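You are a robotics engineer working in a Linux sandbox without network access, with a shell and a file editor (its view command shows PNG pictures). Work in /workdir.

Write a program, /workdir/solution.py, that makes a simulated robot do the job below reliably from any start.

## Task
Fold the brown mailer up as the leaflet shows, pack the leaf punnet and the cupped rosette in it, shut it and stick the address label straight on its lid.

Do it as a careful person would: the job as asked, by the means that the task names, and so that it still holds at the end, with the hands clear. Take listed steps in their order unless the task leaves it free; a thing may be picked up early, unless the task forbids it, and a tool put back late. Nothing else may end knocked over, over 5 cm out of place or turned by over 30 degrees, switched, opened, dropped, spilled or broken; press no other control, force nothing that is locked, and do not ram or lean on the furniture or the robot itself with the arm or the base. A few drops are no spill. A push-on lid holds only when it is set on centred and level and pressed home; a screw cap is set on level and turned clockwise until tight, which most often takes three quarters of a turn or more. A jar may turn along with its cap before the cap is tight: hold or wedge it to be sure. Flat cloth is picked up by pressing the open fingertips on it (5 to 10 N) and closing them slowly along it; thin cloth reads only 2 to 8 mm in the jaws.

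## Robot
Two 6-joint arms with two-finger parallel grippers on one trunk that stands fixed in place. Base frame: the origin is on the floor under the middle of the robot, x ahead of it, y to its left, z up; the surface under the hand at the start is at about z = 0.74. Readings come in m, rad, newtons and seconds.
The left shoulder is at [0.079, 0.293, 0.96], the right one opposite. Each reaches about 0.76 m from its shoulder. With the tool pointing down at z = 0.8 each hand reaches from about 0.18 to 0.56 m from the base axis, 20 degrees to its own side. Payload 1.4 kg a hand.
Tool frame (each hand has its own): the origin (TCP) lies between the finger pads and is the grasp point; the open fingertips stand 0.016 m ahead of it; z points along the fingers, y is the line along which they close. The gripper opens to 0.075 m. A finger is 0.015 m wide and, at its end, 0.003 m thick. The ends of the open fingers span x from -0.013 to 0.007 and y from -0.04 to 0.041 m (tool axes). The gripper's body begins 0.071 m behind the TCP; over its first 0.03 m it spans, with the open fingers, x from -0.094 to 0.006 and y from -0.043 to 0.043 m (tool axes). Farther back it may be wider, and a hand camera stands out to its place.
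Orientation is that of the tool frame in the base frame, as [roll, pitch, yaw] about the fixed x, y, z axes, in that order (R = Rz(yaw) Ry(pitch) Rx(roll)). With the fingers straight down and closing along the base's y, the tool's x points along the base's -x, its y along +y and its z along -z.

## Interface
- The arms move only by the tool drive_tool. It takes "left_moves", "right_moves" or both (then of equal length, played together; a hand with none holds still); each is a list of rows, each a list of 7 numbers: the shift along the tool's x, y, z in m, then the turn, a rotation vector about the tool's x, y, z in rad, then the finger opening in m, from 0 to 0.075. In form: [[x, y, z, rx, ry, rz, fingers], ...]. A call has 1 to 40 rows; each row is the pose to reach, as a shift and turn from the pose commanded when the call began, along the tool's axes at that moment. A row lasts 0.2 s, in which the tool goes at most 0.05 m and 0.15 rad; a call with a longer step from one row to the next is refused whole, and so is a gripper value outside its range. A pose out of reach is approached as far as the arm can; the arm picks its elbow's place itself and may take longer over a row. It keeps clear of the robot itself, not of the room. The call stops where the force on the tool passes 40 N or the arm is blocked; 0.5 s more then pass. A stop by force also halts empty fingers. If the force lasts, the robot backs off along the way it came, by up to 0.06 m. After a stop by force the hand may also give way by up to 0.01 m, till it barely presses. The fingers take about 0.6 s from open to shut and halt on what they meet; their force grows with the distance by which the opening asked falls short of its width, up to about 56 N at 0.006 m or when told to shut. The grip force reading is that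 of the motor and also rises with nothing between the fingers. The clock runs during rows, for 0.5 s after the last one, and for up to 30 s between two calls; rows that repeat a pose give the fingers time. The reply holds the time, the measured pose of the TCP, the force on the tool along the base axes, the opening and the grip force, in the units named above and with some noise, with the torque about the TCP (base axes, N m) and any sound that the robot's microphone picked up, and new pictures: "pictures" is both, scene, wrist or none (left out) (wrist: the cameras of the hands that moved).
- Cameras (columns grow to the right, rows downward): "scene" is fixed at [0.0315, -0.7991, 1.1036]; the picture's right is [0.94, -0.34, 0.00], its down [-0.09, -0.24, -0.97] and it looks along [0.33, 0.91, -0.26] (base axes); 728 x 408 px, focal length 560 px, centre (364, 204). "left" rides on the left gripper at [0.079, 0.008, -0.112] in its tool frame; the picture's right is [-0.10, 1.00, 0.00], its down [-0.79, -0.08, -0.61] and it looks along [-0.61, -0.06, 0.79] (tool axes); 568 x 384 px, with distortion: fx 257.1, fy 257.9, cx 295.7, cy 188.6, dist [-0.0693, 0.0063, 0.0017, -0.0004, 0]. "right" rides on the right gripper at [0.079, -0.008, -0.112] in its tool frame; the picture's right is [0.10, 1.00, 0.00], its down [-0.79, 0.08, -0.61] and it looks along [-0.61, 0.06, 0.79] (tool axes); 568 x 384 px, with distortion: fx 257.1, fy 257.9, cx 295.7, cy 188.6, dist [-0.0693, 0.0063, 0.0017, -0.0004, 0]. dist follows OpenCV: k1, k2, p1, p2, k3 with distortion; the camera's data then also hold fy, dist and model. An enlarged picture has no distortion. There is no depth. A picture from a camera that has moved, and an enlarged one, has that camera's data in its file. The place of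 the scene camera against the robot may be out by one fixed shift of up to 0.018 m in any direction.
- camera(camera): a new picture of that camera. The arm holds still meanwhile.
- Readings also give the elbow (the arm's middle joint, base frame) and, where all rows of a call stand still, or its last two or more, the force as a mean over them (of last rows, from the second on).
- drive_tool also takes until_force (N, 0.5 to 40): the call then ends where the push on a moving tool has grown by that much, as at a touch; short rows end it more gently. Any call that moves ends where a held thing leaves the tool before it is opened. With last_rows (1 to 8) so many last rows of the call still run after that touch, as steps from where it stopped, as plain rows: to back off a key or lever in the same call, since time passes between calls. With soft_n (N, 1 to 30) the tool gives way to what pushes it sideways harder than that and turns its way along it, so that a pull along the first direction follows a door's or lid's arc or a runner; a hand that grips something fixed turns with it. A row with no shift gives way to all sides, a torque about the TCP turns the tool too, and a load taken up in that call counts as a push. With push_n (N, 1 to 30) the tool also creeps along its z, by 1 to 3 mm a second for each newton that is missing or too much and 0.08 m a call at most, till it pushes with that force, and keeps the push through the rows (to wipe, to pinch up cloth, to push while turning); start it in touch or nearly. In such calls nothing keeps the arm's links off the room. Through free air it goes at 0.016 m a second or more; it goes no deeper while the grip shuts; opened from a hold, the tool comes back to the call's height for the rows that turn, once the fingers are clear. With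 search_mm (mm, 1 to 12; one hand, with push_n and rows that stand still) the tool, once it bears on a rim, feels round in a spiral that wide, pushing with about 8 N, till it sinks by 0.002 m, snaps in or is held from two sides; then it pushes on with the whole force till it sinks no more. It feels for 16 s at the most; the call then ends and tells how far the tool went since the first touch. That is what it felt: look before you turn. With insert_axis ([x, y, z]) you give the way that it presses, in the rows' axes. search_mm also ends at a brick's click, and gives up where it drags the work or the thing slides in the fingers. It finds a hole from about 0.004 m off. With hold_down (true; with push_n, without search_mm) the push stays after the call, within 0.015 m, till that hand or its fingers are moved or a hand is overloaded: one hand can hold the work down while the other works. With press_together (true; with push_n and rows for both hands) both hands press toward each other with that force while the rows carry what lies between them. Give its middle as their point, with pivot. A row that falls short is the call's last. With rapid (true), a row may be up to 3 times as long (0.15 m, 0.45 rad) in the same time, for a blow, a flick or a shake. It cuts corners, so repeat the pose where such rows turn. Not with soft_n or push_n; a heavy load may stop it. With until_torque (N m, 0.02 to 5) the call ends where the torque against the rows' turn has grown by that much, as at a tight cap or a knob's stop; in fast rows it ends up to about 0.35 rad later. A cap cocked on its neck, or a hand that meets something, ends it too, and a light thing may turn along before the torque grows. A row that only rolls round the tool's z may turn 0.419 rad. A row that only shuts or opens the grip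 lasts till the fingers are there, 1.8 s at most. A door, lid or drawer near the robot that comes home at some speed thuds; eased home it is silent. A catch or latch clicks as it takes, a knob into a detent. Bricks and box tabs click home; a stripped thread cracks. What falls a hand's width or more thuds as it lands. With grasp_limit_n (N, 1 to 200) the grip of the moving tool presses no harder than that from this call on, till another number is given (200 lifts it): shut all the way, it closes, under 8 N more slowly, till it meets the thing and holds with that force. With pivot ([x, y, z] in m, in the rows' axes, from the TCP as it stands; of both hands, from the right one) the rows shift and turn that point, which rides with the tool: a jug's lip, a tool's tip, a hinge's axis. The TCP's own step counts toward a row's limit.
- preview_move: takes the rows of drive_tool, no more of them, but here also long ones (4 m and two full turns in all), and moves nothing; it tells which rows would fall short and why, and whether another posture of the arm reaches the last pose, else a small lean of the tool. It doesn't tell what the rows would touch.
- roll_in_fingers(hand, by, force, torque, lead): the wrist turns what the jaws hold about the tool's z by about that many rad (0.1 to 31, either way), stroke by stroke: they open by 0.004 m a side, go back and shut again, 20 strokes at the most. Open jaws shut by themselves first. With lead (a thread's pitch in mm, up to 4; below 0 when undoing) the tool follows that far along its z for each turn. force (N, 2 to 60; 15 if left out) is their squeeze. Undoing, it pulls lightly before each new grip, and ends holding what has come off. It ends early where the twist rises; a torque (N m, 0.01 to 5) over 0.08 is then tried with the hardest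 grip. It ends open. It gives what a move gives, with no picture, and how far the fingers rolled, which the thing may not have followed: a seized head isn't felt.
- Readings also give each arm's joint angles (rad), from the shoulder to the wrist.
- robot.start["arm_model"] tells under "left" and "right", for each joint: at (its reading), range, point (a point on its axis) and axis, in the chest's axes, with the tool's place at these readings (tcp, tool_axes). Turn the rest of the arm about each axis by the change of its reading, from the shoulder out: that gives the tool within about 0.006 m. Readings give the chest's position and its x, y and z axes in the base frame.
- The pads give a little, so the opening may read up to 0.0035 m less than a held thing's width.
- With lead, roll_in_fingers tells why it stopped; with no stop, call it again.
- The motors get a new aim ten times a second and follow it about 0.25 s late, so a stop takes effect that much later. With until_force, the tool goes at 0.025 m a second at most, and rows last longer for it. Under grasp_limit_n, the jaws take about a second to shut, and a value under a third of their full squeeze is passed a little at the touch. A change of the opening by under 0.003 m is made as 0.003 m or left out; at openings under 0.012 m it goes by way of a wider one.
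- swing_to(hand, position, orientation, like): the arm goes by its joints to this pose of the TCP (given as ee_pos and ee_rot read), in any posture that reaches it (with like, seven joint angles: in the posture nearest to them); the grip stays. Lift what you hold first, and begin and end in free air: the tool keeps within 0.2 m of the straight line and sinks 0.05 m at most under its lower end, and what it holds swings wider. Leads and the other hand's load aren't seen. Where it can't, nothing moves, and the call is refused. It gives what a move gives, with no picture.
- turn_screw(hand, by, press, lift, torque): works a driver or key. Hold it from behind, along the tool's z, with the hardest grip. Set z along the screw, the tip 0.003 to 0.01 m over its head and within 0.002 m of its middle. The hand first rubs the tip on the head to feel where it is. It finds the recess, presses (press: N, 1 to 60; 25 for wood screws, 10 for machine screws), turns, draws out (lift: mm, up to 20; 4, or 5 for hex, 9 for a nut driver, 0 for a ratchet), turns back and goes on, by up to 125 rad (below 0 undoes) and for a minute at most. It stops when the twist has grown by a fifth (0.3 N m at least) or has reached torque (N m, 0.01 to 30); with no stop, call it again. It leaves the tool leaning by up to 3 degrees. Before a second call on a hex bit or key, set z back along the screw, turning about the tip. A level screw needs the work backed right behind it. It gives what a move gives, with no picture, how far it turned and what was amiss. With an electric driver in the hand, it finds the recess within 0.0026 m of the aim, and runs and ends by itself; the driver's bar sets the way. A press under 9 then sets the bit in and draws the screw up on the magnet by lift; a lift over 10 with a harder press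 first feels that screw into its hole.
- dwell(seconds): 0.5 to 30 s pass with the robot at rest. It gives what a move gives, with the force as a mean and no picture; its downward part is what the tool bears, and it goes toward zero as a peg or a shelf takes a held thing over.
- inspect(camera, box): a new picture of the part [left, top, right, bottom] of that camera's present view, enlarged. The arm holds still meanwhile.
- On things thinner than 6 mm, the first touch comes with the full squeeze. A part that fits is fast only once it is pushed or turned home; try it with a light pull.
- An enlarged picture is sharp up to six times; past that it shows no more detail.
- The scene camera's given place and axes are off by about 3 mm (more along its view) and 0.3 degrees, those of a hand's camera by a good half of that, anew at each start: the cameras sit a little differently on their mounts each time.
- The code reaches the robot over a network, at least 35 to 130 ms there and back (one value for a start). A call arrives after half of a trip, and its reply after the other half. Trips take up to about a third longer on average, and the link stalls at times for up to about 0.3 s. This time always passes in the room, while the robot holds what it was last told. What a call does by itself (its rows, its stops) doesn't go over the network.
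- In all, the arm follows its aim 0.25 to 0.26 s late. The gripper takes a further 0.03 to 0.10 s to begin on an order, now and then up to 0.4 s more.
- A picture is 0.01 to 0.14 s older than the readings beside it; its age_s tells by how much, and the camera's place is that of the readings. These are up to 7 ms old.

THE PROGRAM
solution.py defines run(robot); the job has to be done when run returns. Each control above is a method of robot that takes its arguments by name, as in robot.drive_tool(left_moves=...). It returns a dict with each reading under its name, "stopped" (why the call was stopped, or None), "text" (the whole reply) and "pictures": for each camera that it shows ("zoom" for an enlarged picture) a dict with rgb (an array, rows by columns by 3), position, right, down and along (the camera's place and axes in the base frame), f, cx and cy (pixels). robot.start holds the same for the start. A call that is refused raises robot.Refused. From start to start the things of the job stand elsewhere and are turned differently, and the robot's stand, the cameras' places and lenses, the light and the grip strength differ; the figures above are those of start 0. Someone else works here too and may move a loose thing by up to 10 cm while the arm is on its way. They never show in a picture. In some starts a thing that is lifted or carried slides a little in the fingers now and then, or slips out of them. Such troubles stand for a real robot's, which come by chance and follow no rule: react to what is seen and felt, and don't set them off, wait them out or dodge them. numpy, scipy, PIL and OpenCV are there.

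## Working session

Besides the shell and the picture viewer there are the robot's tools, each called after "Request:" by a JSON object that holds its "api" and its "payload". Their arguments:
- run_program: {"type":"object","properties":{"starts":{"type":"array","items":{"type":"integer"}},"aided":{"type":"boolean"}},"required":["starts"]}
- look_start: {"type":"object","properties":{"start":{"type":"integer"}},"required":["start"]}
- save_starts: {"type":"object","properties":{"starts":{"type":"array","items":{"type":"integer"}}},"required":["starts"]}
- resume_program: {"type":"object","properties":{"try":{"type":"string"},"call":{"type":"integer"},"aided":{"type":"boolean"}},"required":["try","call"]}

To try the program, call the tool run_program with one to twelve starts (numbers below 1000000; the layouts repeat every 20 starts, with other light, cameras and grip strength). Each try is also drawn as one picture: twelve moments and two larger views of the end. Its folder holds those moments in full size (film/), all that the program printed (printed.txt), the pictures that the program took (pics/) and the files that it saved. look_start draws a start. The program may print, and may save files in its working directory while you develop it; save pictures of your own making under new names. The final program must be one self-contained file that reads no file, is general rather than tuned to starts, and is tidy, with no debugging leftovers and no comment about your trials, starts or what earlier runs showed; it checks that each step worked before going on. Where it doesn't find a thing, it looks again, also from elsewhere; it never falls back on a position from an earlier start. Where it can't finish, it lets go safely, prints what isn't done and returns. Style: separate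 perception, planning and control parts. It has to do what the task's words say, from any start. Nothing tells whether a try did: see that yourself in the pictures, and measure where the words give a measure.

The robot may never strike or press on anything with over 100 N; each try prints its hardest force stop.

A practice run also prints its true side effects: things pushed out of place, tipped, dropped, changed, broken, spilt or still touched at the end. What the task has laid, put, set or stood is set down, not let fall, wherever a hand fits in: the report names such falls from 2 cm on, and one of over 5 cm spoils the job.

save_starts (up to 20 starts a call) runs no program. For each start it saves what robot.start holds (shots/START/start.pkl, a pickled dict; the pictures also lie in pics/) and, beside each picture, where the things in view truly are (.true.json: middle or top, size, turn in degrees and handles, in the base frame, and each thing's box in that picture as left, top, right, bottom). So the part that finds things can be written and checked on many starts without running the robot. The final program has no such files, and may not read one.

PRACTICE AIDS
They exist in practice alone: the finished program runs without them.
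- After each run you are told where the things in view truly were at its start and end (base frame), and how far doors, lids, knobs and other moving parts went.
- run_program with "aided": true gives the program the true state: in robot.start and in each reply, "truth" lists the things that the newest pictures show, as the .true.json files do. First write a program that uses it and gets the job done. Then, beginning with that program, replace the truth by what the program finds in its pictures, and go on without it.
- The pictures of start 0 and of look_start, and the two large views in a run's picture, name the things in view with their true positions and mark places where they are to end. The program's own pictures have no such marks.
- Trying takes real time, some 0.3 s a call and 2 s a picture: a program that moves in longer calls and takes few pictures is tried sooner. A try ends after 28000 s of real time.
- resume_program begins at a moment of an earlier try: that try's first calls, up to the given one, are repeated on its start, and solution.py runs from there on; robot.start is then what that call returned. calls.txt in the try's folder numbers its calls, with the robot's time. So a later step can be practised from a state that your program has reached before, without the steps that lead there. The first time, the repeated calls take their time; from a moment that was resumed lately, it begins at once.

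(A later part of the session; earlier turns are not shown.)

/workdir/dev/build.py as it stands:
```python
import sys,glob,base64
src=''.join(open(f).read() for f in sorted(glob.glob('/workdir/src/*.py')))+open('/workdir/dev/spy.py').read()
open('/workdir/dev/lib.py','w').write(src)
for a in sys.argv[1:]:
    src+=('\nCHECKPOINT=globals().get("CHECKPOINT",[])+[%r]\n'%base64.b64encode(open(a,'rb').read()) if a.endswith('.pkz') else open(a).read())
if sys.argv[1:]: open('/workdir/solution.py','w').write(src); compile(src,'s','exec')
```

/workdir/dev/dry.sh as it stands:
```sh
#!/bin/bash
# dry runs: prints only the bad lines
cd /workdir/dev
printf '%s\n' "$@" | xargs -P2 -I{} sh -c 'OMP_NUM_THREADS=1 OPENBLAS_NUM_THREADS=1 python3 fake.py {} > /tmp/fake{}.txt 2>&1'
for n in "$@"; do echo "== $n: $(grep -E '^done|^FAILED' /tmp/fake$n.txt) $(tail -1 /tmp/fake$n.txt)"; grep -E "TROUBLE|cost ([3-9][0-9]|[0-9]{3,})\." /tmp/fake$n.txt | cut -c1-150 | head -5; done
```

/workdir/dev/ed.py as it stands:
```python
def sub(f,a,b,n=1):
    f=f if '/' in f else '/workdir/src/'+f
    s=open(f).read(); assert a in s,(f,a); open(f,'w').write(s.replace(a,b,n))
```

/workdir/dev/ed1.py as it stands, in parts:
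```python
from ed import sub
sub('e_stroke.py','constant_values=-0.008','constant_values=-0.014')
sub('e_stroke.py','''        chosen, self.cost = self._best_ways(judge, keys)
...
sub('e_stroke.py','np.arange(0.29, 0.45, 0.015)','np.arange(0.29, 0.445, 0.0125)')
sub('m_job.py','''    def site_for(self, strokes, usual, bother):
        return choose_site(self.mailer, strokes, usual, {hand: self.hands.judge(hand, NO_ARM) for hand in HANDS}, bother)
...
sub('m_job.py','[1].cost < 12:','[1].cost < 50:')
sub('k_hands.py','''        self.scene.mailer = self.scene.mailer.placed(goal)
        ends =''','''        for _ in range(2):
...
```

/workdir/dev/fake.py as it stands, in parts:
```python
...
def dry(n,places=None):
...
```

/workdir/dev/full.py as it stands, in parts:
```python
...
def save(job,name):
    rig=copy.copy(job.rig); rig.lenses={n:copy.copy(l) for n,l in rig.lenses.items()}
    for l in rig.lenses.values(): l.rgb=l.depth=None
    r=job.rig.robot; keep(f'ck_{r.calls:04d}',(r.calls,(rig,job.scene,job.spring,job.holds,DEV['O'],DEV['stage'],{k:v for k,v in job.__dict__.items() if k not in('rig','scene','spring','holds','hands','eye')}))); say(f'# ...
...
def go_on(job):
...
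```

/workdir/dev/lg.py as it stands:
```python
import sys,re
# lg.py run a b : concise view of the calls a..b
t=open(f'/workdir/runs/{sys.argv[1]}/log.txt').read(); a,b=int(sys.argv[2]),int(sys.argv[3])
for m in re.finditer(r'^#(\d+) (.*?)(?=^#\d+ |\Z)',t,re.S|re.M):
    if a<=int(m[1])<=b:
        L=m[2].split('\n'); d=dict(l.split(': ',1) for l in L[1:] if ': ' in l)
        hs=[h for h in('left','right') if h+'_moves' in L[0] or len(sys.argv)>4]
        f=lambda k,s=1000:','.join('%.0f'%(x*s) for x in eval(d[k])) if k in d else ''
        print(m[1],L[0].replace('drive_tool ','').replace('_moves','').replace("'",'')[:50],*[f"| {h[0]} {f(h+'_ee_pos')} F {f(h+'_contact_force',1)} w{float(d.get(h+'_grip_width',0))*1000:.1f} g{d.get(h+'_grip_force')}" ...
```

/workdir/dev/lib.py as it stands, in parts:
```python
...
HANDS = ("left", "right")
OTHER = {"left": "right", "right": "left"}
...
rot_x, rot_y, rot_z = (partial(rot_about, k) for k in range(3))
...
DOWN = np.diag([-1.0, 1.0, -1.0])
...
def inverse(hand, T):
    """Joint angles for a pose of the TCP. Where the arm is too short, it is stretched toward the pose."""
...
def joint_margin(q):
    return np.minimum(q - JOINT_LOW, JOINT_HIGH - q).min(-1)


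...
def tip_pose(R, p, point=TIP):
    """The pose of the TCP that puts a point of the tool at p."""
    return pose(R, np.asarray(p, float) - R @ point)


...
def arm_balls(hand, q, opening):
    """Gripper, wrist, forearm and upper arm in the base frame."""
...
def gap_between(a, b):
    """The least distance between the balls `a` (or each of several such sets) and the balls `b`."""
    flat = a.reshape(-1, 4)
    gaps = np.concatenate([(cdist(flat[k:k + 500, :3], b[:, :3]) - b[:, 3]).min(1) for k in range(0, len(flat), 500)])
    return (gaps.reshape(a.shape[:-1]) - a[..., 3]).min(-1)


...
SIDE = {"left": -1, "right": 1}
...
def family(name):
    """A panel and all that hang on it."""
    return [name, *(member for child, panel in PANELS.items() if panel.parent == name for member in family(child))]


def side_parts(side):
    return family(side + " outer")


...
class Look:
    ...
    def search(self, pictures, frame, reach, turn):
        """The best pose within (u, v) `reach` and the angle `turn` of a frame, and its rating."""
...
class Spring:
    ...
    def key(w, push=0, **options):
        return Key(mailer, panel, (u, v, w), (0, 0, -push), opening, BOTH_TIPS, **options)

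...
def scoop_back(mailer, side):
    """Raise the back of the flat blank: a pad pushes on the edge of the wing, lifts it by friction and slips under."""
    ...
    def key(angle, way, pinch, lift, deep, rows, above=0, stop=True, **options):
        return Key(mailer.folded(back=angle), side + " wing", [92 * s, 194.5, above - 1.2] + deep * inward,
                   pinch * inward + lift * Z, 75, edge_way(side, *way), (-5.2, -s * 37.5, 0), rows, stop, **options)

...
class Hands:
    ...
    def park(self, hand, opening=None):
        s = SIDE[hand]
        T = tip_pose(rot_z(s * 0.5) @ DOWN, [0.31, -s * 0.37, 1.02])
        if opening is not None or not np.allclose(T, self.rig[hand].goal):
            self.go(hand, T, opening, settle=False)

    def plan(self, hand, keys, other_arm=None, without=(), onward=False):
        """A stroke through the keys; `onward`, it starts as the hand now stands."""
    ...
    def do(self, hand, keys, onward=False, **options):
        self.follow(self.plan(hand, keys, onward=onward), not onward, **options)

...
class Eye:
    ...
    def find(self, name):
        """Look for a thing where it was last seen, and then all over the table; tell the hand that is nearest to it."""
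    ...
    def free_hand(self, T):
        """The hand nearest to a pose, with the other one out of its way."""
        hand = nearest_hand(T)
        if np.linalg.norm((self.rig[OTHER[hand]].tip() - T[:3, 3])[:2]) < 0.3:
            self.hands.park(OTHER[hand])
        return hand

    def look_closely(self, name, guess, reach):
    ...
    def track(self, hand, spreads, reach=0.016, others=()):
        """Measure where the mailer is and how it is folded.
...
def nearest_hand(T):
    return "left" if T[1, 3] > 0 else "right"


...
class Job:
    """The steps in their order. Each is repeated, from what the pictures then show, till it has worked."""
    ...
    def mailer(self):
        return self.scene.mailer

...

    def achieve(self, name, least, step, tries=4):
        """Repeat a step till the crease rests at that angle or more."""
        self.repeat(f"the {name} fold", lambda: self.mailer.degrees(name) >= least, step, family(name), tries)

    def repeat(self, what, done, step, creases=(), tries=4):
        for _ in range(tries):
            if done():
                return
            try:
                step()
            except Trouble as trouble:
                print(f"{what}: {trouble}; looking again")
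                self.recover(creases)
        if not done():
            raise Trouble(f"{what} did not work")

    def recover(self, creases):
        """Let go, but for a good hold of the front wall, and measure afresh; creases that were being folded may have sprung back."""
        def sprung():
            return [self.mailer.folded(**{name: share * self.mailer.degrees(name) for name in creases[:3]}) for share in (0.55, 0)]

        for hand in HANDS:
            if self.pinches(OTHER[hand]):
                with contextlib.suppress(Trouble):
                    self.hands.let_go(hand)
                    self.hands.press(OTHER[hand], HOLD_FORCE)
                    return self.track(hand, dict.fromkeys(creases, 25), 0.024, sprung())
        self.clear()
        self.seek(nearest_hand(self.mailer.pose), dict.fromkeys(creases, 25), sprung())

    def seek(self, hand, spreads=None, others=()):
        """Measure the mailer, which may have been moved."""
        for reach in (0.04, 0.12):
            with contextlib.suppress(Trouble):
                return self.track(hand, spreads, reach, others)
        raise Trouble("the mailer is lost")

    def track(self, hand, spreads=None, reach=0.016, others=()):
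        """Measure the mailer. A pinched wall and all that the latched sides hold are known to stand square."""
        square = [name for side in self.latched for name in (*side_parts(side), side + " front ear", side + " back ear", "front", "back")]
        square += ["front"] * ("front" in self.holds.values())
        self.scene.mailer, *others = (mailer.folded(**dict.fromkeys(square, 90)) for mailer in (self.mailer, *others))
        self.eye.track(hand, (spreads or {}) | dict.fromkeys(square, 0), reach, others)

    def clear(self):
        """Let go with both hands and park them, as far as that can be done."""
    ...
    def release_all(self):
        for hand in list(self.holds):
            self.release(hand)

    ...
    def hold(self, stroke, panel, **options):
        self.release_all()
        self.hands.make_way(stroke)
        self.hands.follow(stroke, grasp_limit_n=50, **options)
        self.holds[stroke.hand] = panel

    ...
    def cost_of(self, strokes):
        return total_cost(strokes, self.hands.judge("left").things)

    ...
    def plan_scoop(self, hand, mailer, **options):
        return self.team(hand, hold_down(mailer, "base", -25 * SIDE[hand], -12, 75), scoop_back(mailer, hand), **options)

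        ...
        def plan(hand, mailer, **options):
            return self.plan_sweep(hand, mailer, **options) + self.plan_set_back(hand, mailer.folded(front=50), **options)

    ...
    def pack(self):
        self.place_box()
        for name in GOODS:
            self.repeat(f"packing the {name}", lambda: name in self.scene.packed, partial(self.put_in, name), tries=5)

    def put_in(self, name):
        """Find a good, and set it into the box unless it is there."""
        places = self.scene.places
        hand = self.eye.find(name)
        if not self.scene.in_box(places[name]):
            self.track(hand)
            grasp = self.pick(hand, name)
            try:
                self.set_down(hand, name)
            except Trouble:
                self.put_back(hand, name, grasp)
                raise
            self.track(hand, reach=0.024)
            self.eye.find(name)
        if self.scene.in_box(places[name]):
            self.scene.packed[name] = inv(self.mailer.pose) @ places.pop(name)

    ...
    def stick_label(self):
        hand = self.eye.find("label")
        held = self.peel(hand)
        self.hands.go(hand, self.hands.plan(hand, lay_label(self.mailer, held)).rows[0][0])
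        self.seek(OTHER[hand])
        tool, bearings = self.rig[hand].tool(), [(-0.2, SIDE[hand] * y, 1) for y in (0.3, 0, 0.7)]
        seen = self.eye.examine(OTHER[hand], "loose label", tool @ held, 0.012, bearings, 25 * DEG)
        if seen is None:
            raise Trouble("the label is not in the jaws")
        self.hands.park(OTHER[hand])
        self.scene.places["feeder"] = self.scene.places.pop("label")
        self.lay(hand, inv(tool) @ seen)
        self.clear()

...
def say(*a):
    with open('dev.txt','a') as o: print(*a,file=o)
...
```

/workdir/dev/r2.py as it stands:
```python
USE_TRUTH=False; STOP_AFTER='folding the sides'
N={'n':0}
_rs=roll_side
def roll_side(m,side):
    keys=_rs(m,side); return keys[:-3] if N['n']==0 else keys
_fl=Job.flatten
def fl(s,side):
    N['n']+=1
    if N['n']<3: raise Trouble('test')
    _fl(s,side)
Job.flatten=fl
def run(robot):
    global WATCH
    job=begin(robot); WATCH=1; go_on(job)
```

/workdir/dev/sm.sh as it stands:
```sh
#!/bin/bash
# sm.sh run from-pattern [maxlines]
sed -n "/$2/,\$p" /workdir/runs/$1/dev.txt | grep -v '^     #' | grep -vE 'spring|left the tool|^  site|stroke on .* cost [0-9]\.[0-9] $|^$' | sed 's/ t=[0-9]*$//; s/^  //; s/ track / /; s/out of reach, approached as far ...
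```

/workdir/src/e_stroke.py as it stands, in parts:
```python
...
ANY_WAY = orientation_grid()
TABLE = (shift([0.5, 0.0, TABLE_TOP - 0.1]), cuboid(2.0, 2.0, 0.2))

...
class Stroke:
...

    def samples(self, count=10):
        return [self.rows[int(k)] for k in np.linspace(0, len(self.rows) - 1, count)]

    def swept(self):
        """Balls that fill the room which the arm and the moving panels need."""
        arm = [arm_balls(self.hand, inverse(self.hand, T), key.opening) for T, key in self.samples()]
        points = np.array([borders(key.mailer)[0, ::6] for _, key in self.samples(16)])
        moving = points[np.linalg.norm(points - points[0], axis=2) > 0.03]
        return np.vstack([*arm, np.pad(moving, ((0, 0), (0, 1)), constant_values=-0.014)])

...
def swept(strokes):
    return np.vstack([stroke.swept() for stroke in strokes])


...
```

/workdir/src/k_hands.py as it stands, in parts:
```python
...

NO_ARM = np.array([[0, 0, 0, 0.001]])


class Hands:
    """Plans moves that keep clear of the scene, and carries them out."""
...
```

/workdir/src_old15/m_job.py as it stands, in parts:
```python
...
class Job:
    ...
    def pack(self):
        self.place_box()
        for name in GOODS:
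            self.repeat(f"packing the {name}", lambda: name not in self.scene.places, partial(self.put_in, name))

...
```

Request:
{"api": "resume_program", "payload": {"try": "109_start6", "call": 408, "aided": true}}

```text
start 6: the program ran to its end; ended at 1316 s after 3 calls; force stops 0; side effects: none; picture: runs/112_start6/film.png
truly, at the start (base frame, m): brown mailer middle [0.308, -0.117, 0.741], turned -65.0 degrees; leaf punnet middle [0.289, 0.263, 0.76], turned -106.0 degrees; brown mailer inside top [0.312, -0.115, 0.743], turned -65.0 degrees; cupped rosette middle [0.386, 0.236, 0.763], turned -106.0 degrees; address label middle [0.333, -0.387, 0.815], turned -119.0 degrees; brown mailer left inner wall middle [0.23, 0.05, 0.741], turned to -0.0 degrees (shut 90.0, open 0.0); brown mailer left wall top middle [0.245, 0.019, 0.741], turned to -0.0 degrees (shut 90.0, open 0.0); brown mailer right outer wall middle [0.357, -0.221, 0.741], turned to -0.0 degrees (shut 90.0, open 0.0); brown mailer right back ear middle [0.423, -0.175, 0.741], turned to 0.0 degrees (shut 90.0, open 0.0); brown mailer left outer wall middle [0.259, -0.012, 0.741], turned to -0.0 degrees (shut 90.0, open 0.0); brown mailer right wall top middle [0.372, -0.252, 0.741], turned to -0.0 degrees (shut 90.0, open 0.0); brown mailer left back ear middle [0.337, 0.009, 0.741], turned to 0.0 degrees (shut 90.0, open 0.0); brown mailer back wall middle [0.381, -0.082, 0.741], turned to -0.0 degrees (shut 90.0, open 0.0); brown mailer right front ear middle [0.28, -0.242, 0.741], turned to -0.0 degrees (shut 90.0, open 0.0); brown mailer right inner wall middle [0.386, -0.283, 0.741], turned to -0.0 degrees (shut 90.0, open 0.0); brown mailer front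 wall middle [0.236, -0.151, 0.741], turned to 0.0 degrees (shut 90.0, open 0.0)
truly, at the end (base frame, m): brown mailer middle [0.35, -0.046, 0.741], turned -86.0 degrees; brown mailer inside top [0.354, -0.046, 0.743], turned -86.0 degrees; cupped rosette middle [0.386, 0.236, 0.763], turned -106.0 degrees; address label middle [0.333, -0.387, 0.815], turned -119.0 degrees; brown mailer left wall top middle [0.345, 0.034, 0.805], turned to 90.2 degrees (shut 90.0, open 0.0); brown mailer left front ear middle [0.318, 0.032, 0.771], turned to 89.6 degrees (shut 90.0, open 0.0); brown mailer left lid wing middle [0.387, 0.051, 0.851], turned to 1.1 degrees (shut 90.0, open 0.0); brown mailer left inner wall middle [0.345, 0.03, 0.774], turned to 89.2 degrees (shut 90.0, open 0.0); brown mailer left outer wall middle [0.345, 0.037, 0.773], turned to 89.6 degrees (shut 90.0, open 0.0); brown mailer right lid wing middle [0.399, -0.138, 0.851], turned to 0.9 degrees (shut 90.0, open 0.0); brown mailer left back ear middle [0.372, 0.036, 0.771], turned to 89.6 degrees (shut 90.0, open 0.0); brown mailer front wall middle [0.301, -0.049, 0.773], turned to 90.0 degrees (shut 90.0, open 0.0); brown mailer tuck flap middle [0.386, -0.044, 0.926], turned to 1.0 degrees (shut 90.0, open 0.0); brown mailer lid middle [0.394, -0.043, 0.852], turned to 5.3 degrees (shut 90.0, open 0.0); brown mailer back wall middle [0.399, -0.043, 0.773], turned to 90.5 degrees (shut 90.0, open 0.0); brown mailer right back ear middle [0.382, -0.123, 0.771], turned to 91.7 degrees (shut 90.0, open 0.0)
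truly, parts that move: brown mailer left inner wall turns from 90 (shut) to 0 (open) degrees: -0 at the start, -0 to 89.2 on the way, 89.2 at the end; brown mailer left wall top turns from 90 (shut) to 0 (open) degrees: -0 at the start, -0 to 90.2 on the way, 90.2 at the end; brown mailer right outer wall turns from 90 (shut) to 0 (open) degrees: -0 at the start, -0 to -0 on the way, -0 at the end; brown mailer right back ear turns from 90 (shut) to 0 (open) degrees: 0 at the start, 0 to 91.7 on the way, 91.7 at the end; brown mailer left outer wall turns from 90 (shut) to 0 (open) degrees: -0 at the start, -0 to 89.6 on the way, 89.6 at the end; brown mailer right wall top turns from 90 (shut) to 0 (open) degrees: -0 at the start, -0 to -0 on the way, -0 at the end; brown mailer left back ear turns from 90 (shut) to 0 (open) degrees: 0 at the start, 0 to 89.6 on the way, 89.6 at the end; brown mailer back wall turns from 90 (shut) to 0 (open) degrees: -0 at the start, -0 to 90.5 on the way, 90.5 at the end
FAILED in folding the sides ValueError('need at least one array to concatenate')
```

```bash
cd /workdir/dev; cat ../runs/112_start6/dev.txt | sed -E 's/ (F|B)=(89|90|91)//g; s/ r[fb]e[=?](9[0-9]|8[5-9])//g' | cut -c1-150
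```

```text
#408 fold_sides  t=1310
elf.team(side, take_front(mailer, OTHER[side])[-1:], *works(mailer, side), **options)
           ~~~~~~~~~^^^^^^^^^^^^^^^^^^^^^^^^^^^^^^^^^^^^^^^^^^^^^^^^^^^^^^^^^^^^^^^^^^^^^^^^^^^^^
  File "solution.py", line 2548, in team
    staying.later_cost = staying.cost(self.hands.judge(OTHER[hand], swept(strokes), without))
                                                                    ~~~~~^^^^^^^^^
  File "solution.py", line 1268, in swept
    return np.vstack([stroke.swept() for stroke in strokes])
           ~~~~~~~~~^^^^^^^^^^^^^^^^^^^^^^^^^^^^^^^^^^^^^^^^
    return _nx.concatenate(arrs, 0, dtype=dtype, casting=casting)
           ~~~~~~~~~~~~~~~^^^^^^^^^^^^^^^^^^^^^^^^^^^^^^^^^^^^^^^
ValueError: need at least one array to concatenate

#411 end real 8 t=1316
```

```bash
cd /workdir/dev; python3 - <<'E'
from ed import sub
sub('k_hands.py','''NO_ARM = np.array([[0, 0, 0, 0.001]])


''','')
sub('e_stroke.py','''TABLE = (shift''','''NO_ARM = np.array([[0, 0, 0, 0.001]])
TABLE = (shift''')
sub('e_stroke.py','''np.vstack([stroke.swept() for stroke in strokes])''','''np.vstack([NO_ARM, *(stroke.swept() for stroke in strokes)])''')
E
head -8 ../src/k_hands.py; python3 - <<'E'
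s=open('r2.py').read().replace("WATCH=1; go_on(job)","""WATCH=1
    try: job.repeat('x',lambda:'right' in job.latched,partial(job.roll,'right'),side_parts('right'))
    except Trouble as e: say(e)
    save(job,'end')""")
open('r2.py','w').write(s)
E
python3 build.py full.py r2.py ../runs/109_start6/ck_0408.pkz
```

```text
# ======================================================================
# Control: moves and strokes in the scene
# ======================================================================

class Hands:
    """Plans moves that keep clear of the scene, and carries them out."""
```

Request:
{"api": "resume_program", "payload": {"try": "109_start6", "call": 408, "aided": true}}

```text
start 6: the program ran to its end; ended at 1681 s after 123 calls; force stops 0; side effects: post box front is still touched; post box left roll is still touched; picture: runs/113_start6/film.png
truly, at the start (base frame, m): brown mailer middle [0.308, -0.117, 0.741], turned -65.0 degrees; leaf punnet middle [0.289, 0.263, 0.76], turned -106.0 degrees; brown mailer inside top [0.312, -0.115, 0.743], turned -65.0 degrees; cupped rosette middle [0.386, 0.236, 0.763], turned -106.0 degrees; address label middle [0.333, -0.387, 0.815], turned -119.0 degrees; brown mailer left inner wall middle [0.23, 0.05, 0.741], turned to -0.0 degrees (shut 90.0, open 0.0); brown mailer left wall top middle [0.245, 0.019, 0.741], turned to -0.0 degrees (shut 90.0, open 0.0); brown mailer right outer wall middle [0.357, -0.221, 0.741], turned to -0.0 degrees (shut 90.0, open 0.0); brown mailer right back ear middle [0.423, -0.175, 0.741], turned to 0.0 degrees (shut 90.0, open 0.0); brown mailer left outer wall middle [0.259, -0.012, 0.741], turned to -0.0 degrees (shut 90.0, open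 0.0); brown mailer right wall top middle [0.372, -0.252, 0.741], turned to -0.0 degrees (shut 90.0, open 0.0); brown mailer left back ear middle [0.337, 0.009, 0.741], turned to 0.0 degrees (shut 90.0, open 0.0); brown mailer back wall middle [0.381, -0.082, 0.741], turned to -0.0 degrees (shut 90.0, open 0.0); brown mailer right front ear middle [0.28, -0.242, 0.741], turned to -0.0 degrees (shut 90.0, open 0.0); brown mailer right inner wall middle [0.386, -0.283, 0.741], turned to -0.0 degrees (shut 90.0, open 0.0); brown mailer front wall middle [0.236, -0.151, 0.741], turned to 0.0 degrees (shut 90.0, open 0.0)
truly, at the end (base frame, m): brown mailer middle [0.405, 0.017, 0.742], turned -79.0 degrees; brown mailer inside top [0.409, 0.018, 0.743], turned -79.0 degrees; cupped rosette middle [0.386, 0.236, 0.763], turned -106.0 degrees; address label middle [0.333, -0.387, 0.815], turned -119.0 degrees; brown mailer front wall middle [0.357, 0.008, 0.773], turned to 90.4 degrees (shut 90.0, open 0.0); brown mailer left inner wall middle [0.391, 0.092, 0.774], turned to 88.9 degrees (shut 90.0, open 0.0); brown mailer left wall top middle [0.39, 0.096, 0.805], turned to 90.4 degrees (shut 90.0, open 0.0); brown mailer left outer wall middle [0.389, 0.099, 0.773], turned to 89.5 degrees (shut 90.0, open 0.0); brown mailer tuck flap middle [0.457, 0.027, 0.927], turned to 0.9 degrees (shut 90.0, open 0.0); brown mailer left back ear middle [0.417, 0.101, 0.772], turned to 89.4 degrees (shut 90.0, open 0.0); brown mailer right lid wing middle [0.472, -0.067, 0.852], turned to 0.8 degrees (shut 90.0, open 0.0); brown mailer lid middle [0.455, 0.026, 0.852], turned to -1.3 degrees (shut 90.0, open 0.0); brown mailer back wall middle [0.453, 0.026, 0.773], turned to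 89.5 degrees (shut 90.0, open 0.0); brown mailer right wall top middle [0.419, -0.062, 0.804], turned to 94.6 degrees (shut 90.0, open 0.0); brown mailer left lid wing middle [0.437, 0.119, 0.852], turned to 1.0 degrees (shut 90.0, open 0.0); brown mailer right front ear middle [0.393, -0.067, 0.771], turned to 89.4 degrees (shut 90.0, open 0.0)
truly, parts that move: brown mailer left inner wall turns from 90 (shut) to 0 (open) degrees: -0 at the start, -0 to 89.2 on the way, 88.9 at the end; brown mailer left wall top turns from 90 (shut) to 0 (open) degrees: -0 at the start, -0 to 90.4 on the way, 90.4 at the end; brown mailer right outer wall turns from 90 (shut) to 0 (open) degrees: -0 at the start, -0 to 90.5 on the way, 89.6 at the end; brown mailer right back ear turns from 90 (shut) to 0 (open) degrees: 0 at the start, 0 to 93.3 on the way, 89.4 at the end; brown mailer left outer wall turns from 90 (shut) to 0 (open) degrees: -0 at the start, -0 to 89.6 on the way, 89.5 at the end; brown mailer right wall top turns from 90 (shut) to 0 (open) degrees: -0 at the start, -0.1 to 99.2 on the way, 94.6 at the end; brown mailer left back ear turns from 90 (shut) to 0 (open) degrees: 0 at the start, 0 to 89.6 on the way, 89.4 at the end; brown mailer back wall turns from 90 (shut) to 0 (open) degrees: -0 at the start, -0 to 90.5 on the way, 89.5 at the end
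x: test; looking again
x: test; looking again
```

```bash
cd /workdir/dev; cat ../runs/113_start6/dev.txt | sed -E 's/ (F|B)=(89|90|91)//g; s/ r[fb]e[=?](9[0-9]|8[5-9])//g' | cut -c1-150
```

```text
#408 roll right t=1310
#408 straighten_lid right t=1310
  #408 right stroke on lid cost 1.6 
     #414 36,189,6 / 35,192,2 lag 1,4,-2 w0 B=83 L=-12 (349 -41 0 -85.4)
     #416 35,197,33 / 35,200,35 lag 1,-0,-4 w0 B=88 (349 -41 0 -85.4)
  #419 track r2 s=0.52 (349 -41 0 -85.4) | -0.3 0.4 -0.3 -0.1°   
  site (403 20 -80) 4.7
  #419 bring left (403 20 -80)
  #422 left stroke on base cost 2.0 
     #425 -39,-49,34 / -38,-49,33 lag -0,0,1 w2 (350 -41 0 -85.3)
  #436 track r2 s=0.53 (401 21 0 -79.6) | 0.8 0.1 -0.5 -0.3°   
  #437 right stroke on right inner cost 3.3 
     #442 210,-38,-20 / 203,-34,-9 lag 5,-5,-5 w0 (399 22 22 -79.6) tilt u0 v2
     #446 192,-16,-3 / 191,-8,-3 lag -10,-2,1 w0 ro=90 rt=7 ri=6 (404 23 -0 -77.4)
     #448 200,-12,-7 / 192,-8,-3 lag -14,1,0 w66 ro=90 rt=36 ri=12 (404 23 0 -77.7)
     #450 199,-15,-6 / 198,-8,-3 lag -2,-4,-8 w66 ro=90 rt=94 ri=11 (404 23 -0 -77.7)
  TROUBLE test
  #463 track r5 s=0.51 ro=51 rt=53 (404 23 0 -77.8) | -0.2 0.2 -0.7 -0.1°   
#463 roll right t=1459
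  #463 right stroke on right inner cost 2.1 
     #469 133,-8,-3 / 131,-8,-2 lag 2,-0,2 w54 ro=90 rt=65 (404 23 -0 -77.8)
     #471 129,-7,-1 / 131,-8,-2 lag -0,1,-2 w45 ro=90 rt=99 ri=17 (404 23 0 -77.8)
     #473 197,-5,-5 / 198,-6,-3 lag 1,0,-2 w45 ro=90 rt=99 ri=31 (404 23 0 -77.8)
     #475 198,-5,-3 / 198,-5,-3 lag 2,-1,-4 w36 ro=90 rt=99 ri=60 (404 23 -0 -77.8)
  !! 476 stopped in row 5 (right hand): the held thing left the tool; the commanded pose is now the measured one []
  ~~ 476 heard: click
     #478 203,-5,-5 / 197,-5,-2 lag 2,-1,-4 w18 rt=80 ri=99 (403 23 1 -77.9)
  TROUBLE test
  #491 track r5 s=0.51 rt=80 ri=99 (403 23 0 -78.0) | 0.1 -0.0 -0.8 -0.3° rfe+6 ri+10 rt-3  
#491 roll right t=1553
  #491 right stroke on right inner cost 0.7 
     #495 195,-3,-5 / 197,-5,-1 lag 1,2,3 w18 rt=81 ri=99 (403 23 0 -78.0)
  flat w8.8 moved 0.1 calls 1
  flat w8.8 moved 0.8 calls 1
  flat w8.8 moved 0.0 calls 1
  #517 right stroke on base cost 0.7 
     #519 80,-6,70 / 80,-10,65 lag -1,3,6 w0 (403 23 0 -78.3)
     #521 80,-20,104 / 80,-25,100 lag -1,4,4 w0 (403 23 0 -78.3)
  #531 track r5 s=0.52 (403 23 0 -78.3) | -0.1 0.2 -1.0 -0.2° rfe+6 ri+12 rt-4  
#531 end t=1680
```

```bash
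cd /workdir/dev; grep -h -B2 -A1 -E "joint [0-9] at its end|no free way|on its way" ../runs/109_start*/dev.txt | cut -c1-150 | head -40; grep -n "JOINT_LOW" ../src/a_geom.py ../src/b_body.py; python3 - <<'E'
import re
t=open('/workdir/runs/109_start2/log.txt').read()
for m in re.finditer(r'^#(\d+) (.*?)(?=^#\d+ |\Z)',t,re.S|re.M):
    if 314<=int(m[1])<=319: print(m[1],m[2].split('\n')[0],[l for l in m[2].split('\n') if re.search('right_joint|right_ee_pos',l)])
E
```

```text
  !! 327 stopped in row 5 (right hand): the force on the tool passed its limit at 40 N (the readings are from after the stop); the commanded pose is n
  TROUBLE a move was stopped: stopped in row 5 (right hand): the force on the tool passed its limit at 40 N (the readings are from after the stop); th
  !! 335 None ['right hand out of reach, approached as far as the arm can: row 27 (row 27: joint 4 at its end (1 is at the shoulder); short by 0.004 m
  #349 track l5 s=0.52 F=89 B=90 ri?-3 rfe=95 rbe=91 (403 8 0 -92.6) | 0.2 -0.4 -1.0 -0.2°   
--
  #309 right stroke on base cost 0.4 
  TROUBLE the front wall is not between the fingers
  !! 317 None ['right hand out of reach, approached as far as the arm can: row 26 (row 26: joint 4 at its end (1 is at the shoulder); short by 0.007 m
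  #328 track l5 s=0.45 F=46 B=82 lo=50 lt=14 li=71 lfe=89 lbe=93 rbe?-9 (410 12 -0 -76.2) | -0.4 -0.3 0.4 -0.2° li-5 lt+5  
--
  site (390 -40 -80) 1.3
  #381 bring right (390 -40 -80)
  TROUBLE the left arm finds no free way
  #398 track r5 s=0.48 F=89 B=90 L=4 lt=79 li=100 (391 -39 0 -79.4) | 0.4 0.3 -0.1 -0.3° T+3 rt+4 lt-6 ri-4 lfe-17 li+7 lbe+8 BAD 
--
  #504 look rosette 0.01 r=0.22 (439 291 131) err 2.7 1.8 -6.1°
  !! 517 None ['left hand out of reach, approached as far as the arm can: row 8 (row 8: the arm would meet the other arm; short by 0.016 m and 0.017 r
  TROUBLE the left arm was stopped on its way
  #536 track r2 s=0.51 F=90 B?89 (385 -26 -0 -95.4) | -0.1 0.5 -0.1 0.0° rt+4 ri-4 lt-5  
../src/a_geom.py:109:JOINT_LOW = np.array([-2.58, -1.535, FOREARM_BEND + 0.2, -1.535, 0.035, -2.059])
../src/a_geom.py:158:    return np.minimum(q - JOINT_LOW, JOINT_HIGH - q).min(-1)
314 drive_tool {'right_moves': 5} ['right_ee_pos: [0.3557, -0.0704, 0.7972]', 'right_joint angles: [0.314, 0.609, 0.0, 2.056, 0.408, 0.998, 1.627]']
315 drive_tool {'right_moves': 4, 'grasp_limit_n': 200} ['right_ee_pos: [0.3412, -0.0799, 0.7817]', 'right_joint angles: [0.316, 0.628, 0.0, 2.075, 0.438, 1.044, 1.627]']
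316 drive_tool {'right_moves': 10} ['right_ee_pos: [0.3477, -0.1173, 0.8499]', 'right_joint angles: [0.201, 0.457, 0.0, 2.002, 0.764, 1.044, 1.494]']
317 drive_tool {'right_moves': 31} ['right_ee_pos: [0.3061, -0.3557, 1.0149]', 'right_joint angles: [-0.159, 0.134, 0.0, 1.553, 1.52, 1.538, -0.511]']
318 swing_to {'hand': 'right', 'position': 3, 'orientation': 3} ['right_ee_pos: [0.3065, -0.3559, 1.0148]', 'right_joint angles: [-0.159, 0.136, 0.0, 1.552, 1.52, 1.536, -0.522]']
319 drive_tool {'right_moves': 6} ['right_ee_pos: [0.3109, -0.3841, 1.0293]', 'right_joint angles: [-0.213, 0.108, 0.0, 1.515, 1.522, 1.569, -0.742]']
```

```bash
cd /workdir/dev; ./sm.sh 109_start9 '^#381' 8; python3 lg.py 109_start9 381 392 b | cut -c1-140;  ./sm.sh 109_start9 '#504 look' 8; python3 lg.py 109_start9 512 519 b | cut -c1-140; cat gp.py; python3 gp.py 109_start9 516 517; sed -n 1,172p ../src/l_eye.py | grep -n "def aim" -A40
```

```text
#381 roll left
#381 bring right (390 -40 -80)
TROUBLE the left arm finds no free way
#398 r5 s=0.48 F=89 B=90 L=4 lt=79 li=100 (391 -39 0 -79.4) | 0.4 0.3 -0.1 -0.3° T+3 lfe-17 
#398 roll left
#398 bring right (390 -40 -80)
#415 l4 s=0.53 F=90 B=90 L=4 lt?79 li=100 (387 -43 0 -79.3) | 0.2 0.8 -0.4 0.3° T+3 lfe+77 
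~~ 419 heard: click
381 inspect {camera: right, box: 4} | l  F  w0.0 gNone | r  F  w0.0 gNone
382 {left: 5} | l 351,28,806 F 0,-0,-1 w26.7 g0.1 | r 437,-90,974 F -2,-1,1 w27.1 g0.1
383 {left: 4, grasp_limit_n: 200} | l 351,28,806 F 0,1,1 w32.7 g0.0 | r 437,-90,974 F -2,-1,0 w27.1 g0.1
384 {left: 10} | l 309,23,862 F 0,0,-1 w32.7 g0.1 | r 438,-90,974 F -3,-2,-1 w27.1 g0.0
385 {right: 5} | l 309,22,863 F 0,0,-1 w32.7 g0.1 | r 438,-90,974 F -2,-1,0 w27.1 g0.0
386 {right: 4, grasp_limit_n: 200} | l 309,22,864 F -0,-0,-2 w32.7 g0.0 | r 437,-90,973 F -3,0,-1 w33.0 g0.1
387 {right: 8} | l 309,22,864 F 1,-0,-3 w32.7 g0.1 | r 452,-86,1021 F -5,-1,-2 w33.0 g0.0
388 {left: 24} | l 318,376,1035 F -0,-0,-2 w32.7 g0.1 | r 453,-86,1021 F -4,-0,-2 w33.0 g0.1
389 {right: 34} | l 317,377,1036 F 0,-1,-1 w32.7 g0.2 | r 325,-366,1034 F 3,0,1 w33.0 g0.0
390 {right: 16} | l 317,377,1036 F 1,-1,-1 w32.7 g0.1 | r 351,-60,971 F -0,-1,1 w33.0 g0.0
391 inspect {camera: right, box: 4} | l  F  w0.0 gNone | r  F  w0.0 gNone
392 inspect {camera: scene, box: 4} | l  F  w0.0 gNone | r  F  w0.0 gNone
#504 look rosette 0.01 r=0.22 (439 291 131) err 2.7 1.8 -6.1°
!! 517 None ['left hand  (row 8: the arm would meet the other arm; short by 0.016 m and 0.017 rad)']
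TROUBLE the left arm was stopped on its way
#536 r2 s=0.51 F=90 B?89 (385 -26 -0 -95.4) | -0.1 0.5 -0.1 0.0°  
#536 put_in rosette
#538 look rosette 0.03 r=0.54 (438 291 -161) err 1.7 1.0 62.4°
#541 l2 s=0.54 F=90 B=89 (385 -26 -0 -95.4) | -0.2 0.9 -0.6 0.1°  
#545 look rosette 0.01 r=0.18 (439 291 -76) err 2.9 1.6 147.4°
512 {left: 2} | l 440,292,776 F -1,-0,-0 w74.9 g0.0 | r 336,-43,964 F 0,-1,1 w33.0 g0.0
513 {left: 2} | l 440,292,776 F 2,-0,-1 w74.9 g0.2 | r 336,-43,964 F -0,0,1 w33.0 g0.1
514 {left: 2} | l 438,292,775 F 2,0,-1 w74.9 g0.1 | r 336,-43,964 F -0,-1,1 w33.0 g0.0
515 {left: 10, grasp_limit_n: 3} | l 438,292,774 F 2,-1,-1 w46.5 g7.3 | r 336,-43,963 F -1,-0,2 w33.0 g0.0
516 {left: 11} | l 435,294,833 F 0,0,-3 w46.5 g7.1 | r 336,-43,963 F 0,-2,0 w33.0 g0.0
517 {left: 27} | l 328,112,865 F 0,-1,-1 w46.5 g7.3 | r 336,-43,963 F -0,0,0 w33.0 g0.1 left hand out of reach, approached as far as the arm
518 swing_to {hand: left, position: 3, orientation: 3} | l 329,111,865 F 0,0,-1 w46.5 g7.5 | r 336,-43,963 F 0,-2,0 w33.0 g0.1
519 {left: 11} | l 436,290,819 F 1,-0,2 w46.5 g7.8 | r 336,-43,963 F 0,-0,1 w33.0 g0.0
import sys,re
from lib import *
t=open(f'/workdir/runs/{sys.argv[1]}/log.txt').read()
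for m in re.finditer(r'^#(\d+) (.*?)(?=^#\d+ |\Z)',t,re.S|re.M):
    if m[1] in sys.argv[2:]:
        d=dict(l.split(': ',1) for l in m[2].split('\n')[1:] if ': ' in l); r={k:eval(v) for k,v in d.items() if re.search('_ee_|grip_width',k)}
        B={h:arm_balls(h,inverse(h,read_pose(r,h)),r[h+'_grip_width']) for h in HANDS}
        D=cdist(B['left'][:,:3],B['right'][:,:3])-B['left'][:,3:]-B['right'][:,3]; i,j=np.unravel_index(D.argmin(),D.shape)
        print(m[1],'gap %.0f'%(D.min()*1000),i,j,len(D),B['left'][i]*1000,B['right'][j]*1000)
        for h in HANDS:
            P=Blocks(TRUNK).distances(B[h][:-5]); k,i=np.unravel_index(P.argmin(),P.shape); print('  ',h,list(TRUNK)[k],'%.0f'%(P.min()*1000),i,B[h][i]*1000,'z axis',read_pose(r,h)[:3,2],'x',read_pose(r,h)[:3,0])
516 gap 177 77 69 84 [ 304.94  286.33 1094.16   38.8 ] [ 332.47   36.82 1144.6    40.  ]
   left plinth 104 68 [300.21 274.22 882.8   17.  ] z axis [ 0.57  0.12 -0.81] x [-0.8  -0.17 -0.58]
   right mast 117 73 [ 129.81 -213.7  1270.95   42.  ] z axis [ 0.26  0.11 -0.96] x [ 0.09 -0.99 -0.09]
517 gap 1 70 69 84 [ 337.25   97.68 1090.17   40.  ] [ 332.43   37.19 1144.24   40.  ]
   left plinth 58 68 [204.59 120.76 941.21  17.  ] z axis [ 0.41 -0.06 -0.91] x [-0.91 -0.07 -0.4 ]
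   right mast 116 73 [ 130.   -213.36 1270.84   42.  ] z axis [ 0.26  0.11 -0.96] x [ 0.09 -0.99 -0.09]
24:    def aim(self, hand, points, distance, bearing=Z):
25-        """Bring a hand's camera to where it sees the points, from above or from the side of the bearing."""
26-        points = np.reshape(points, (-1, 3))[::1 + np.size(points) // 90]
27-        target, arm = (points.min(0) + points.max(0)) / 2, self.rig[hand]
28-        poses, cost = self.viewpoints(hand, target, [distance, 1.2 * distance])
29-        cameras, lens = poses @ self.rig.mounts[hand], self.rig.lenses[hand]
30-        away = cameras[:, :3, 3] - target
31-        cost += 30 * (1 - away @ unit(bearing) / np.linalg.norm(away, axis=1)) + 0.5 * np.abs(inverse(hand, poses) - arm.joints).max(1)
32-        own = moved_balls(inv(self.rig.mounts[hand]), np.vstack([hand_balls(hand, arm.width), RAIL_BALLS]))
33-        for k in np.argsort(cost)[:150]:
34-            local = apply(inv(cameras[k]), points)
35-            hidden = (behind_balls(cameras[k, None, :3, 3], points, self.rig[OTHER[hand]].balls())[0] | ~lens.sees(local)
36-                      | behind_balls(np.zeros((1, 3)), local, own[own[:, 2] > own[:, 3]])[0])
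37-            cost[k] -= 14 * (1 - hidden.mean())
38-        if cost.min() > 40:
39-            raise Trouble(f"the {hand} hand finds no place to look from")
40-        self.hands.go(hand, poses[cost.argmin()], settle=False)
41-
42-    def look_down_at(self, hand, target, distance, bearing=Z):
43-        self.aim(hand, target, distance, bearing)
44-        return self.rig.look(hand)
45-
46-    def sight_blank(self, picture):
47-        """Find the flat blank in a hand's picture, and refit the calibration and the blank's place to it."""
48-        fit = fit_blank(picture, self.scene.mailer.pose, 3.2 * DEG)
49-        if not fit.good:
50-            fit = max((fit_blank(picture, guess, 0) for guess in search_blank(picture)), key=lambda f: f.matched)
51-        if not fit.good:
52-            return False
53-        seen = picture.pose @ fit.pose
54-        for blanks in [self.blanks] * bool(self.blanks) + [self.blanks + [seen]]:
55-            sightings = self.sightings + [Sighting(picture, fit, len(blanks) - 1)]
56-            calibrations, blanks, misfits = calibrate(sightings, blanks)
57-            if misfits.max() < 12:
58-                break
59-        self.sightings, self.blanks = sightings, list(blanks)
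60-        self.scene.mailer = Mailer(blanks[-1])
61-        for hand in HANDS:
62-            self.rig[hand].recalibrate(calibrations[hand])
63-        return True
64-
```

```bash
cd /workdir/dev; python3 - <<'E'
from ed import sub
sub('k_hands.py','''rot_z(s * 0.5) @ DOWN, [0.31, -s * 0.37, 1.02]''','''rot_z(s * 0.5) @ rot_y(-0.2) @ DOWN, [0.33, -s * 0.38, 1.02]''')
sub('m_job.py','''        self.clear()
        self.seek(nearest_hand(self.mailer.pose), dict.fromkeys(creases, 25), sprung())
''','''        self.clear()
        self.seek(nearest_hand(self.mailer.pose), dict.fromkeys(creases, 25), sprung())
        self.clear()
''')
sub('m_job.py','''    def achieve(self, name, least, step, tries=4):''','''    def achieve(self, name, least, step):''')
sub('m_job.py','''step, family(name), tries)''','''step, family(name))''')
sub('m_job.py','''creases=(), tries=4):''','''creases=(), tries=6):''')
sub('m_job.py''',''', partial(self.put_in, name), tries=5)''',''', partial(self.put_in, name))''')
sub('m_job.py','''            self.track(hand)
            grasp''','''            self.hands.park(OTHER[hand])
            self.track(hand)
            grasp''')
sub('m_job.py','''        hand = self.eye.find("label")
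''','''        hand = self.eye.find("label")
        self.hands.park(OTHER[hand])
''')
sub('m_job.py','''            self.release_all()
            self.hands.do("right", press_lid''','''            self.release_all()
            self.hands.park("left")
            self.hands.do("right", press_lid''')
E
grep -n "park" ../src/l_eye.py; python3 build.py; python3 - <<'E'
from lib import *
for h in HANDS:
    s=SIDE[h]; T=tip_pose(rot_z(s*0.5)@rot_y(-0.2)@DOWN,[0.33,-s*0.38,1.02]); q=inverse(h,T); print(q,joint_margin(q),T[:3,2])
E
./dry.sh 3 16
```

```text
101:            self.hands.park(hand, OPEN)
104:            self.hands.park(hand)
124:            self.hands.park(hand)
149:            self.hands.park(OTHER[hand])
[0.27 0.04 1.55 1.41 1.71 0.76] 0.12206882155439946 [ 0.17 -0.1  -0.98]
[-0.27  0.04  1.55  1.41  1.43 -0.76] 0.12206882155439946 [ 0.17  0.1  -0.98]
== 3: done sticking the label on #362 end real 130 t=1141
== 16: FAILED in raising the walls Trouble('the back fold did not work') #98 end real 67 t=310
  #5 right stroke on right wing cost 117.5 {'right wing': 3, 'other arm': 110}
  TROUBLE the right hand has no room for its next stroke
  #21 right stroke on right wing cost 117.5 {'right wing': 3, 'other arm': 110}
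  TROUBLE the right hand has no room for its next stroke
  #37 right stroke on right wing cost 117.5 {'right wing': 3, 'other arm': 110}
```

```bash
cd /workdir/dev; head -12 /tmp/fake16.txt | cut -c1-150; cat > q17.py <<'E'
import sys; sys.argv=['x']
src=open('fake.py').read().split("if __name__")[0]; exec(src)
say=print
def scoop(s):
    for hand in HANDS:
        P=s.plan_scoop(hand,s.mailer); print(hand,[round(x.cost,1) for x in P],s.cost_of(P))
        T,k=P[0].rows[-1]; B=arm_balls(OTHER[hand],inverse(OTHER[hand],T),k.opening)
        print([round(1000*gap_between(B,arm_balls(hand,inverse(hand,T),k.opening))) for T,k in P[1].corners])
        S=s.hands.plan(hand,scoop_back(s.mailer,hand),B); print(S.cost)
    sys.exit()
Job.scoop=scoop
dry(16,places)
E
python3 q17.py
```

```text
#2 scoop  t=8
  site (290 -60 -65) 8.9
  site (302 -100 -95) 7.8
  #2 left stroke on base cost 1.6 
  #5 right stroke on right wing cost 117.5 {'right wing': 3, 'other arm': 110}
  TROUBLE the right hand has no room for its next stroke
the back fold: the right hand has no room for its next stroke; looking again
#18 scoop  t=59
  site (290 -60 -65) 8.9
  site (302 -100 -95) 7.8
  #18 left stroke on base cost 1.6 
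  #21 right stroke on right wing cost 117.5 {'right wing': 3, 'other arm': 110}
left [np.float64(0.6), np.float64(931.4)] 931.98121672171
[58, 71, 71, 64, 64, 55, 75, 91, 84, 70, 54, 40, 54, 77, 136]
931.4275214321857
right [np.float64(1.6), np.float64(7.9)] 9.546872813415042
[59, 58, 59, 51, 51, 49, 79, 80, 75, 57, 39, 4, 39, 67, 118]
117.45986277619033
```

```bash
cd /workdir/dev; grep -n "def gap_between" -A12 ../src/b_body.py; grep -n "samples(" ../src/*.py; python3 - <<'E'
from ed import sub
sub('k_hands.py','''rot_y(-0.2) @ DOWN, [0.33''','''rot_y(-0.3) @ DOWN, [0.34''')
sub('e_stroke.py','''        arm = [arm_balls(self.hand, inverse(self.hand, T), key.opening) for T, key in self.samples()]
''','''        arm = np.vstack([arm_balls(self.hand, inverse(self.hand, T), key.opening) for T, key in self.corners + self.samples(10)])
        arm = arm[np.unique(np.round(arm / 0.014), axis=0, return_index=True)[1]]
''')
sub('e_stroke.py','''np.vstack([*arm, np.pad''','''np.vstack([arm, np.pad''')
sub('e_stroke.py','''def samples(self, count=10):''','''def samples(self, count):''')
E
python3 build.py; ./dry.sh 16 8 15 17 18 19
```

```text
51:def gap_between(a, b):
52-    """The least distance between the balls `a` (or each of several such sets) and the balls `b`."""
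53-    flat = a.reshape(-1, 4)
54-    gaps = np.concatenate([(cdist(flat[k:k + 500, :3], b[:, :3]) - b[:, 3]).min(1) for k in range(0, len(flat), 500)])
55-    return (gaps.reshape(a.shape[:-1]) - a[..., 3]).min(-1)
56-
57-
58-def behind_balls(eyes, points, balls):
59-    """Which of the points (columns) the balls hide from each eye (rows)."""
60-    rays, centres = points - eyes[:, None], balls[:, :3] - eyes[:, None]
61-    lengths = np.linalg.norm(rays, axis=2, keepdims=True)
62-    along = rays / lengths @ centres.swapaxes(1, 2)
63-    beside = (centres ** 2).sum(2)[:, None] - along ** 2
../src/d_flat.py:16:def outline_samples(step=0.003):
../src/d_flat.py:29:OUTLINE, OUTLINE_NORMALS = outline_samples()
../src/d_track.py:7:def border_samples(step=0.007):
../src/d_track.py:23:BORDER_PANEL, BORDER_POINT, BORDER_WAY, BORDER_CREASE = border_samples()
../src/e_stroke.py:158:    def samples(self, count=10):
../src/e_stroke.py:163:        arm = [arm_balls(self.hand, inverse(self.hand, T), key.opening) for T, key in self.samples()]
../src/e_stroke.py:164:        points = np.array([borders(key.mailer)[0, ::6] for _, key in self.samples(16)])
== 16: done sticking the label on #347 end real 132 t=1090
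== 8: FAILED in packing Trouble('packing the punnet did not work') #273 end real 123 t=842
  TROUBLE the left arm cannot reach that pose
  TROUBLE the left arm cannot reach that pose
  TROUBLE the left arm cannot reach that pose
  TROUBLE the left arm cannot reach that pose
  TROUBLE the left arm cannot reach that pose
== 15: FAILED in packing Trouble('packing the punnet did not work') #278 end real 135 t=842
  TROUBLE the left arm cannot reach that pose
  TROUBLE the left arm cannot reach that pose
  TROUBLE the left arm cannot reach that pose
  TROUBLE the left arm cannot reach that pose
  TROUBLE the left arm cannot reach that pose
== 17: done sticking the label on #345 end real 127 t=1099
== 18: done sticking the label on #366 end real 141 t=1116
== 19: done sticking the label on #357 end real 136 t=1115
```

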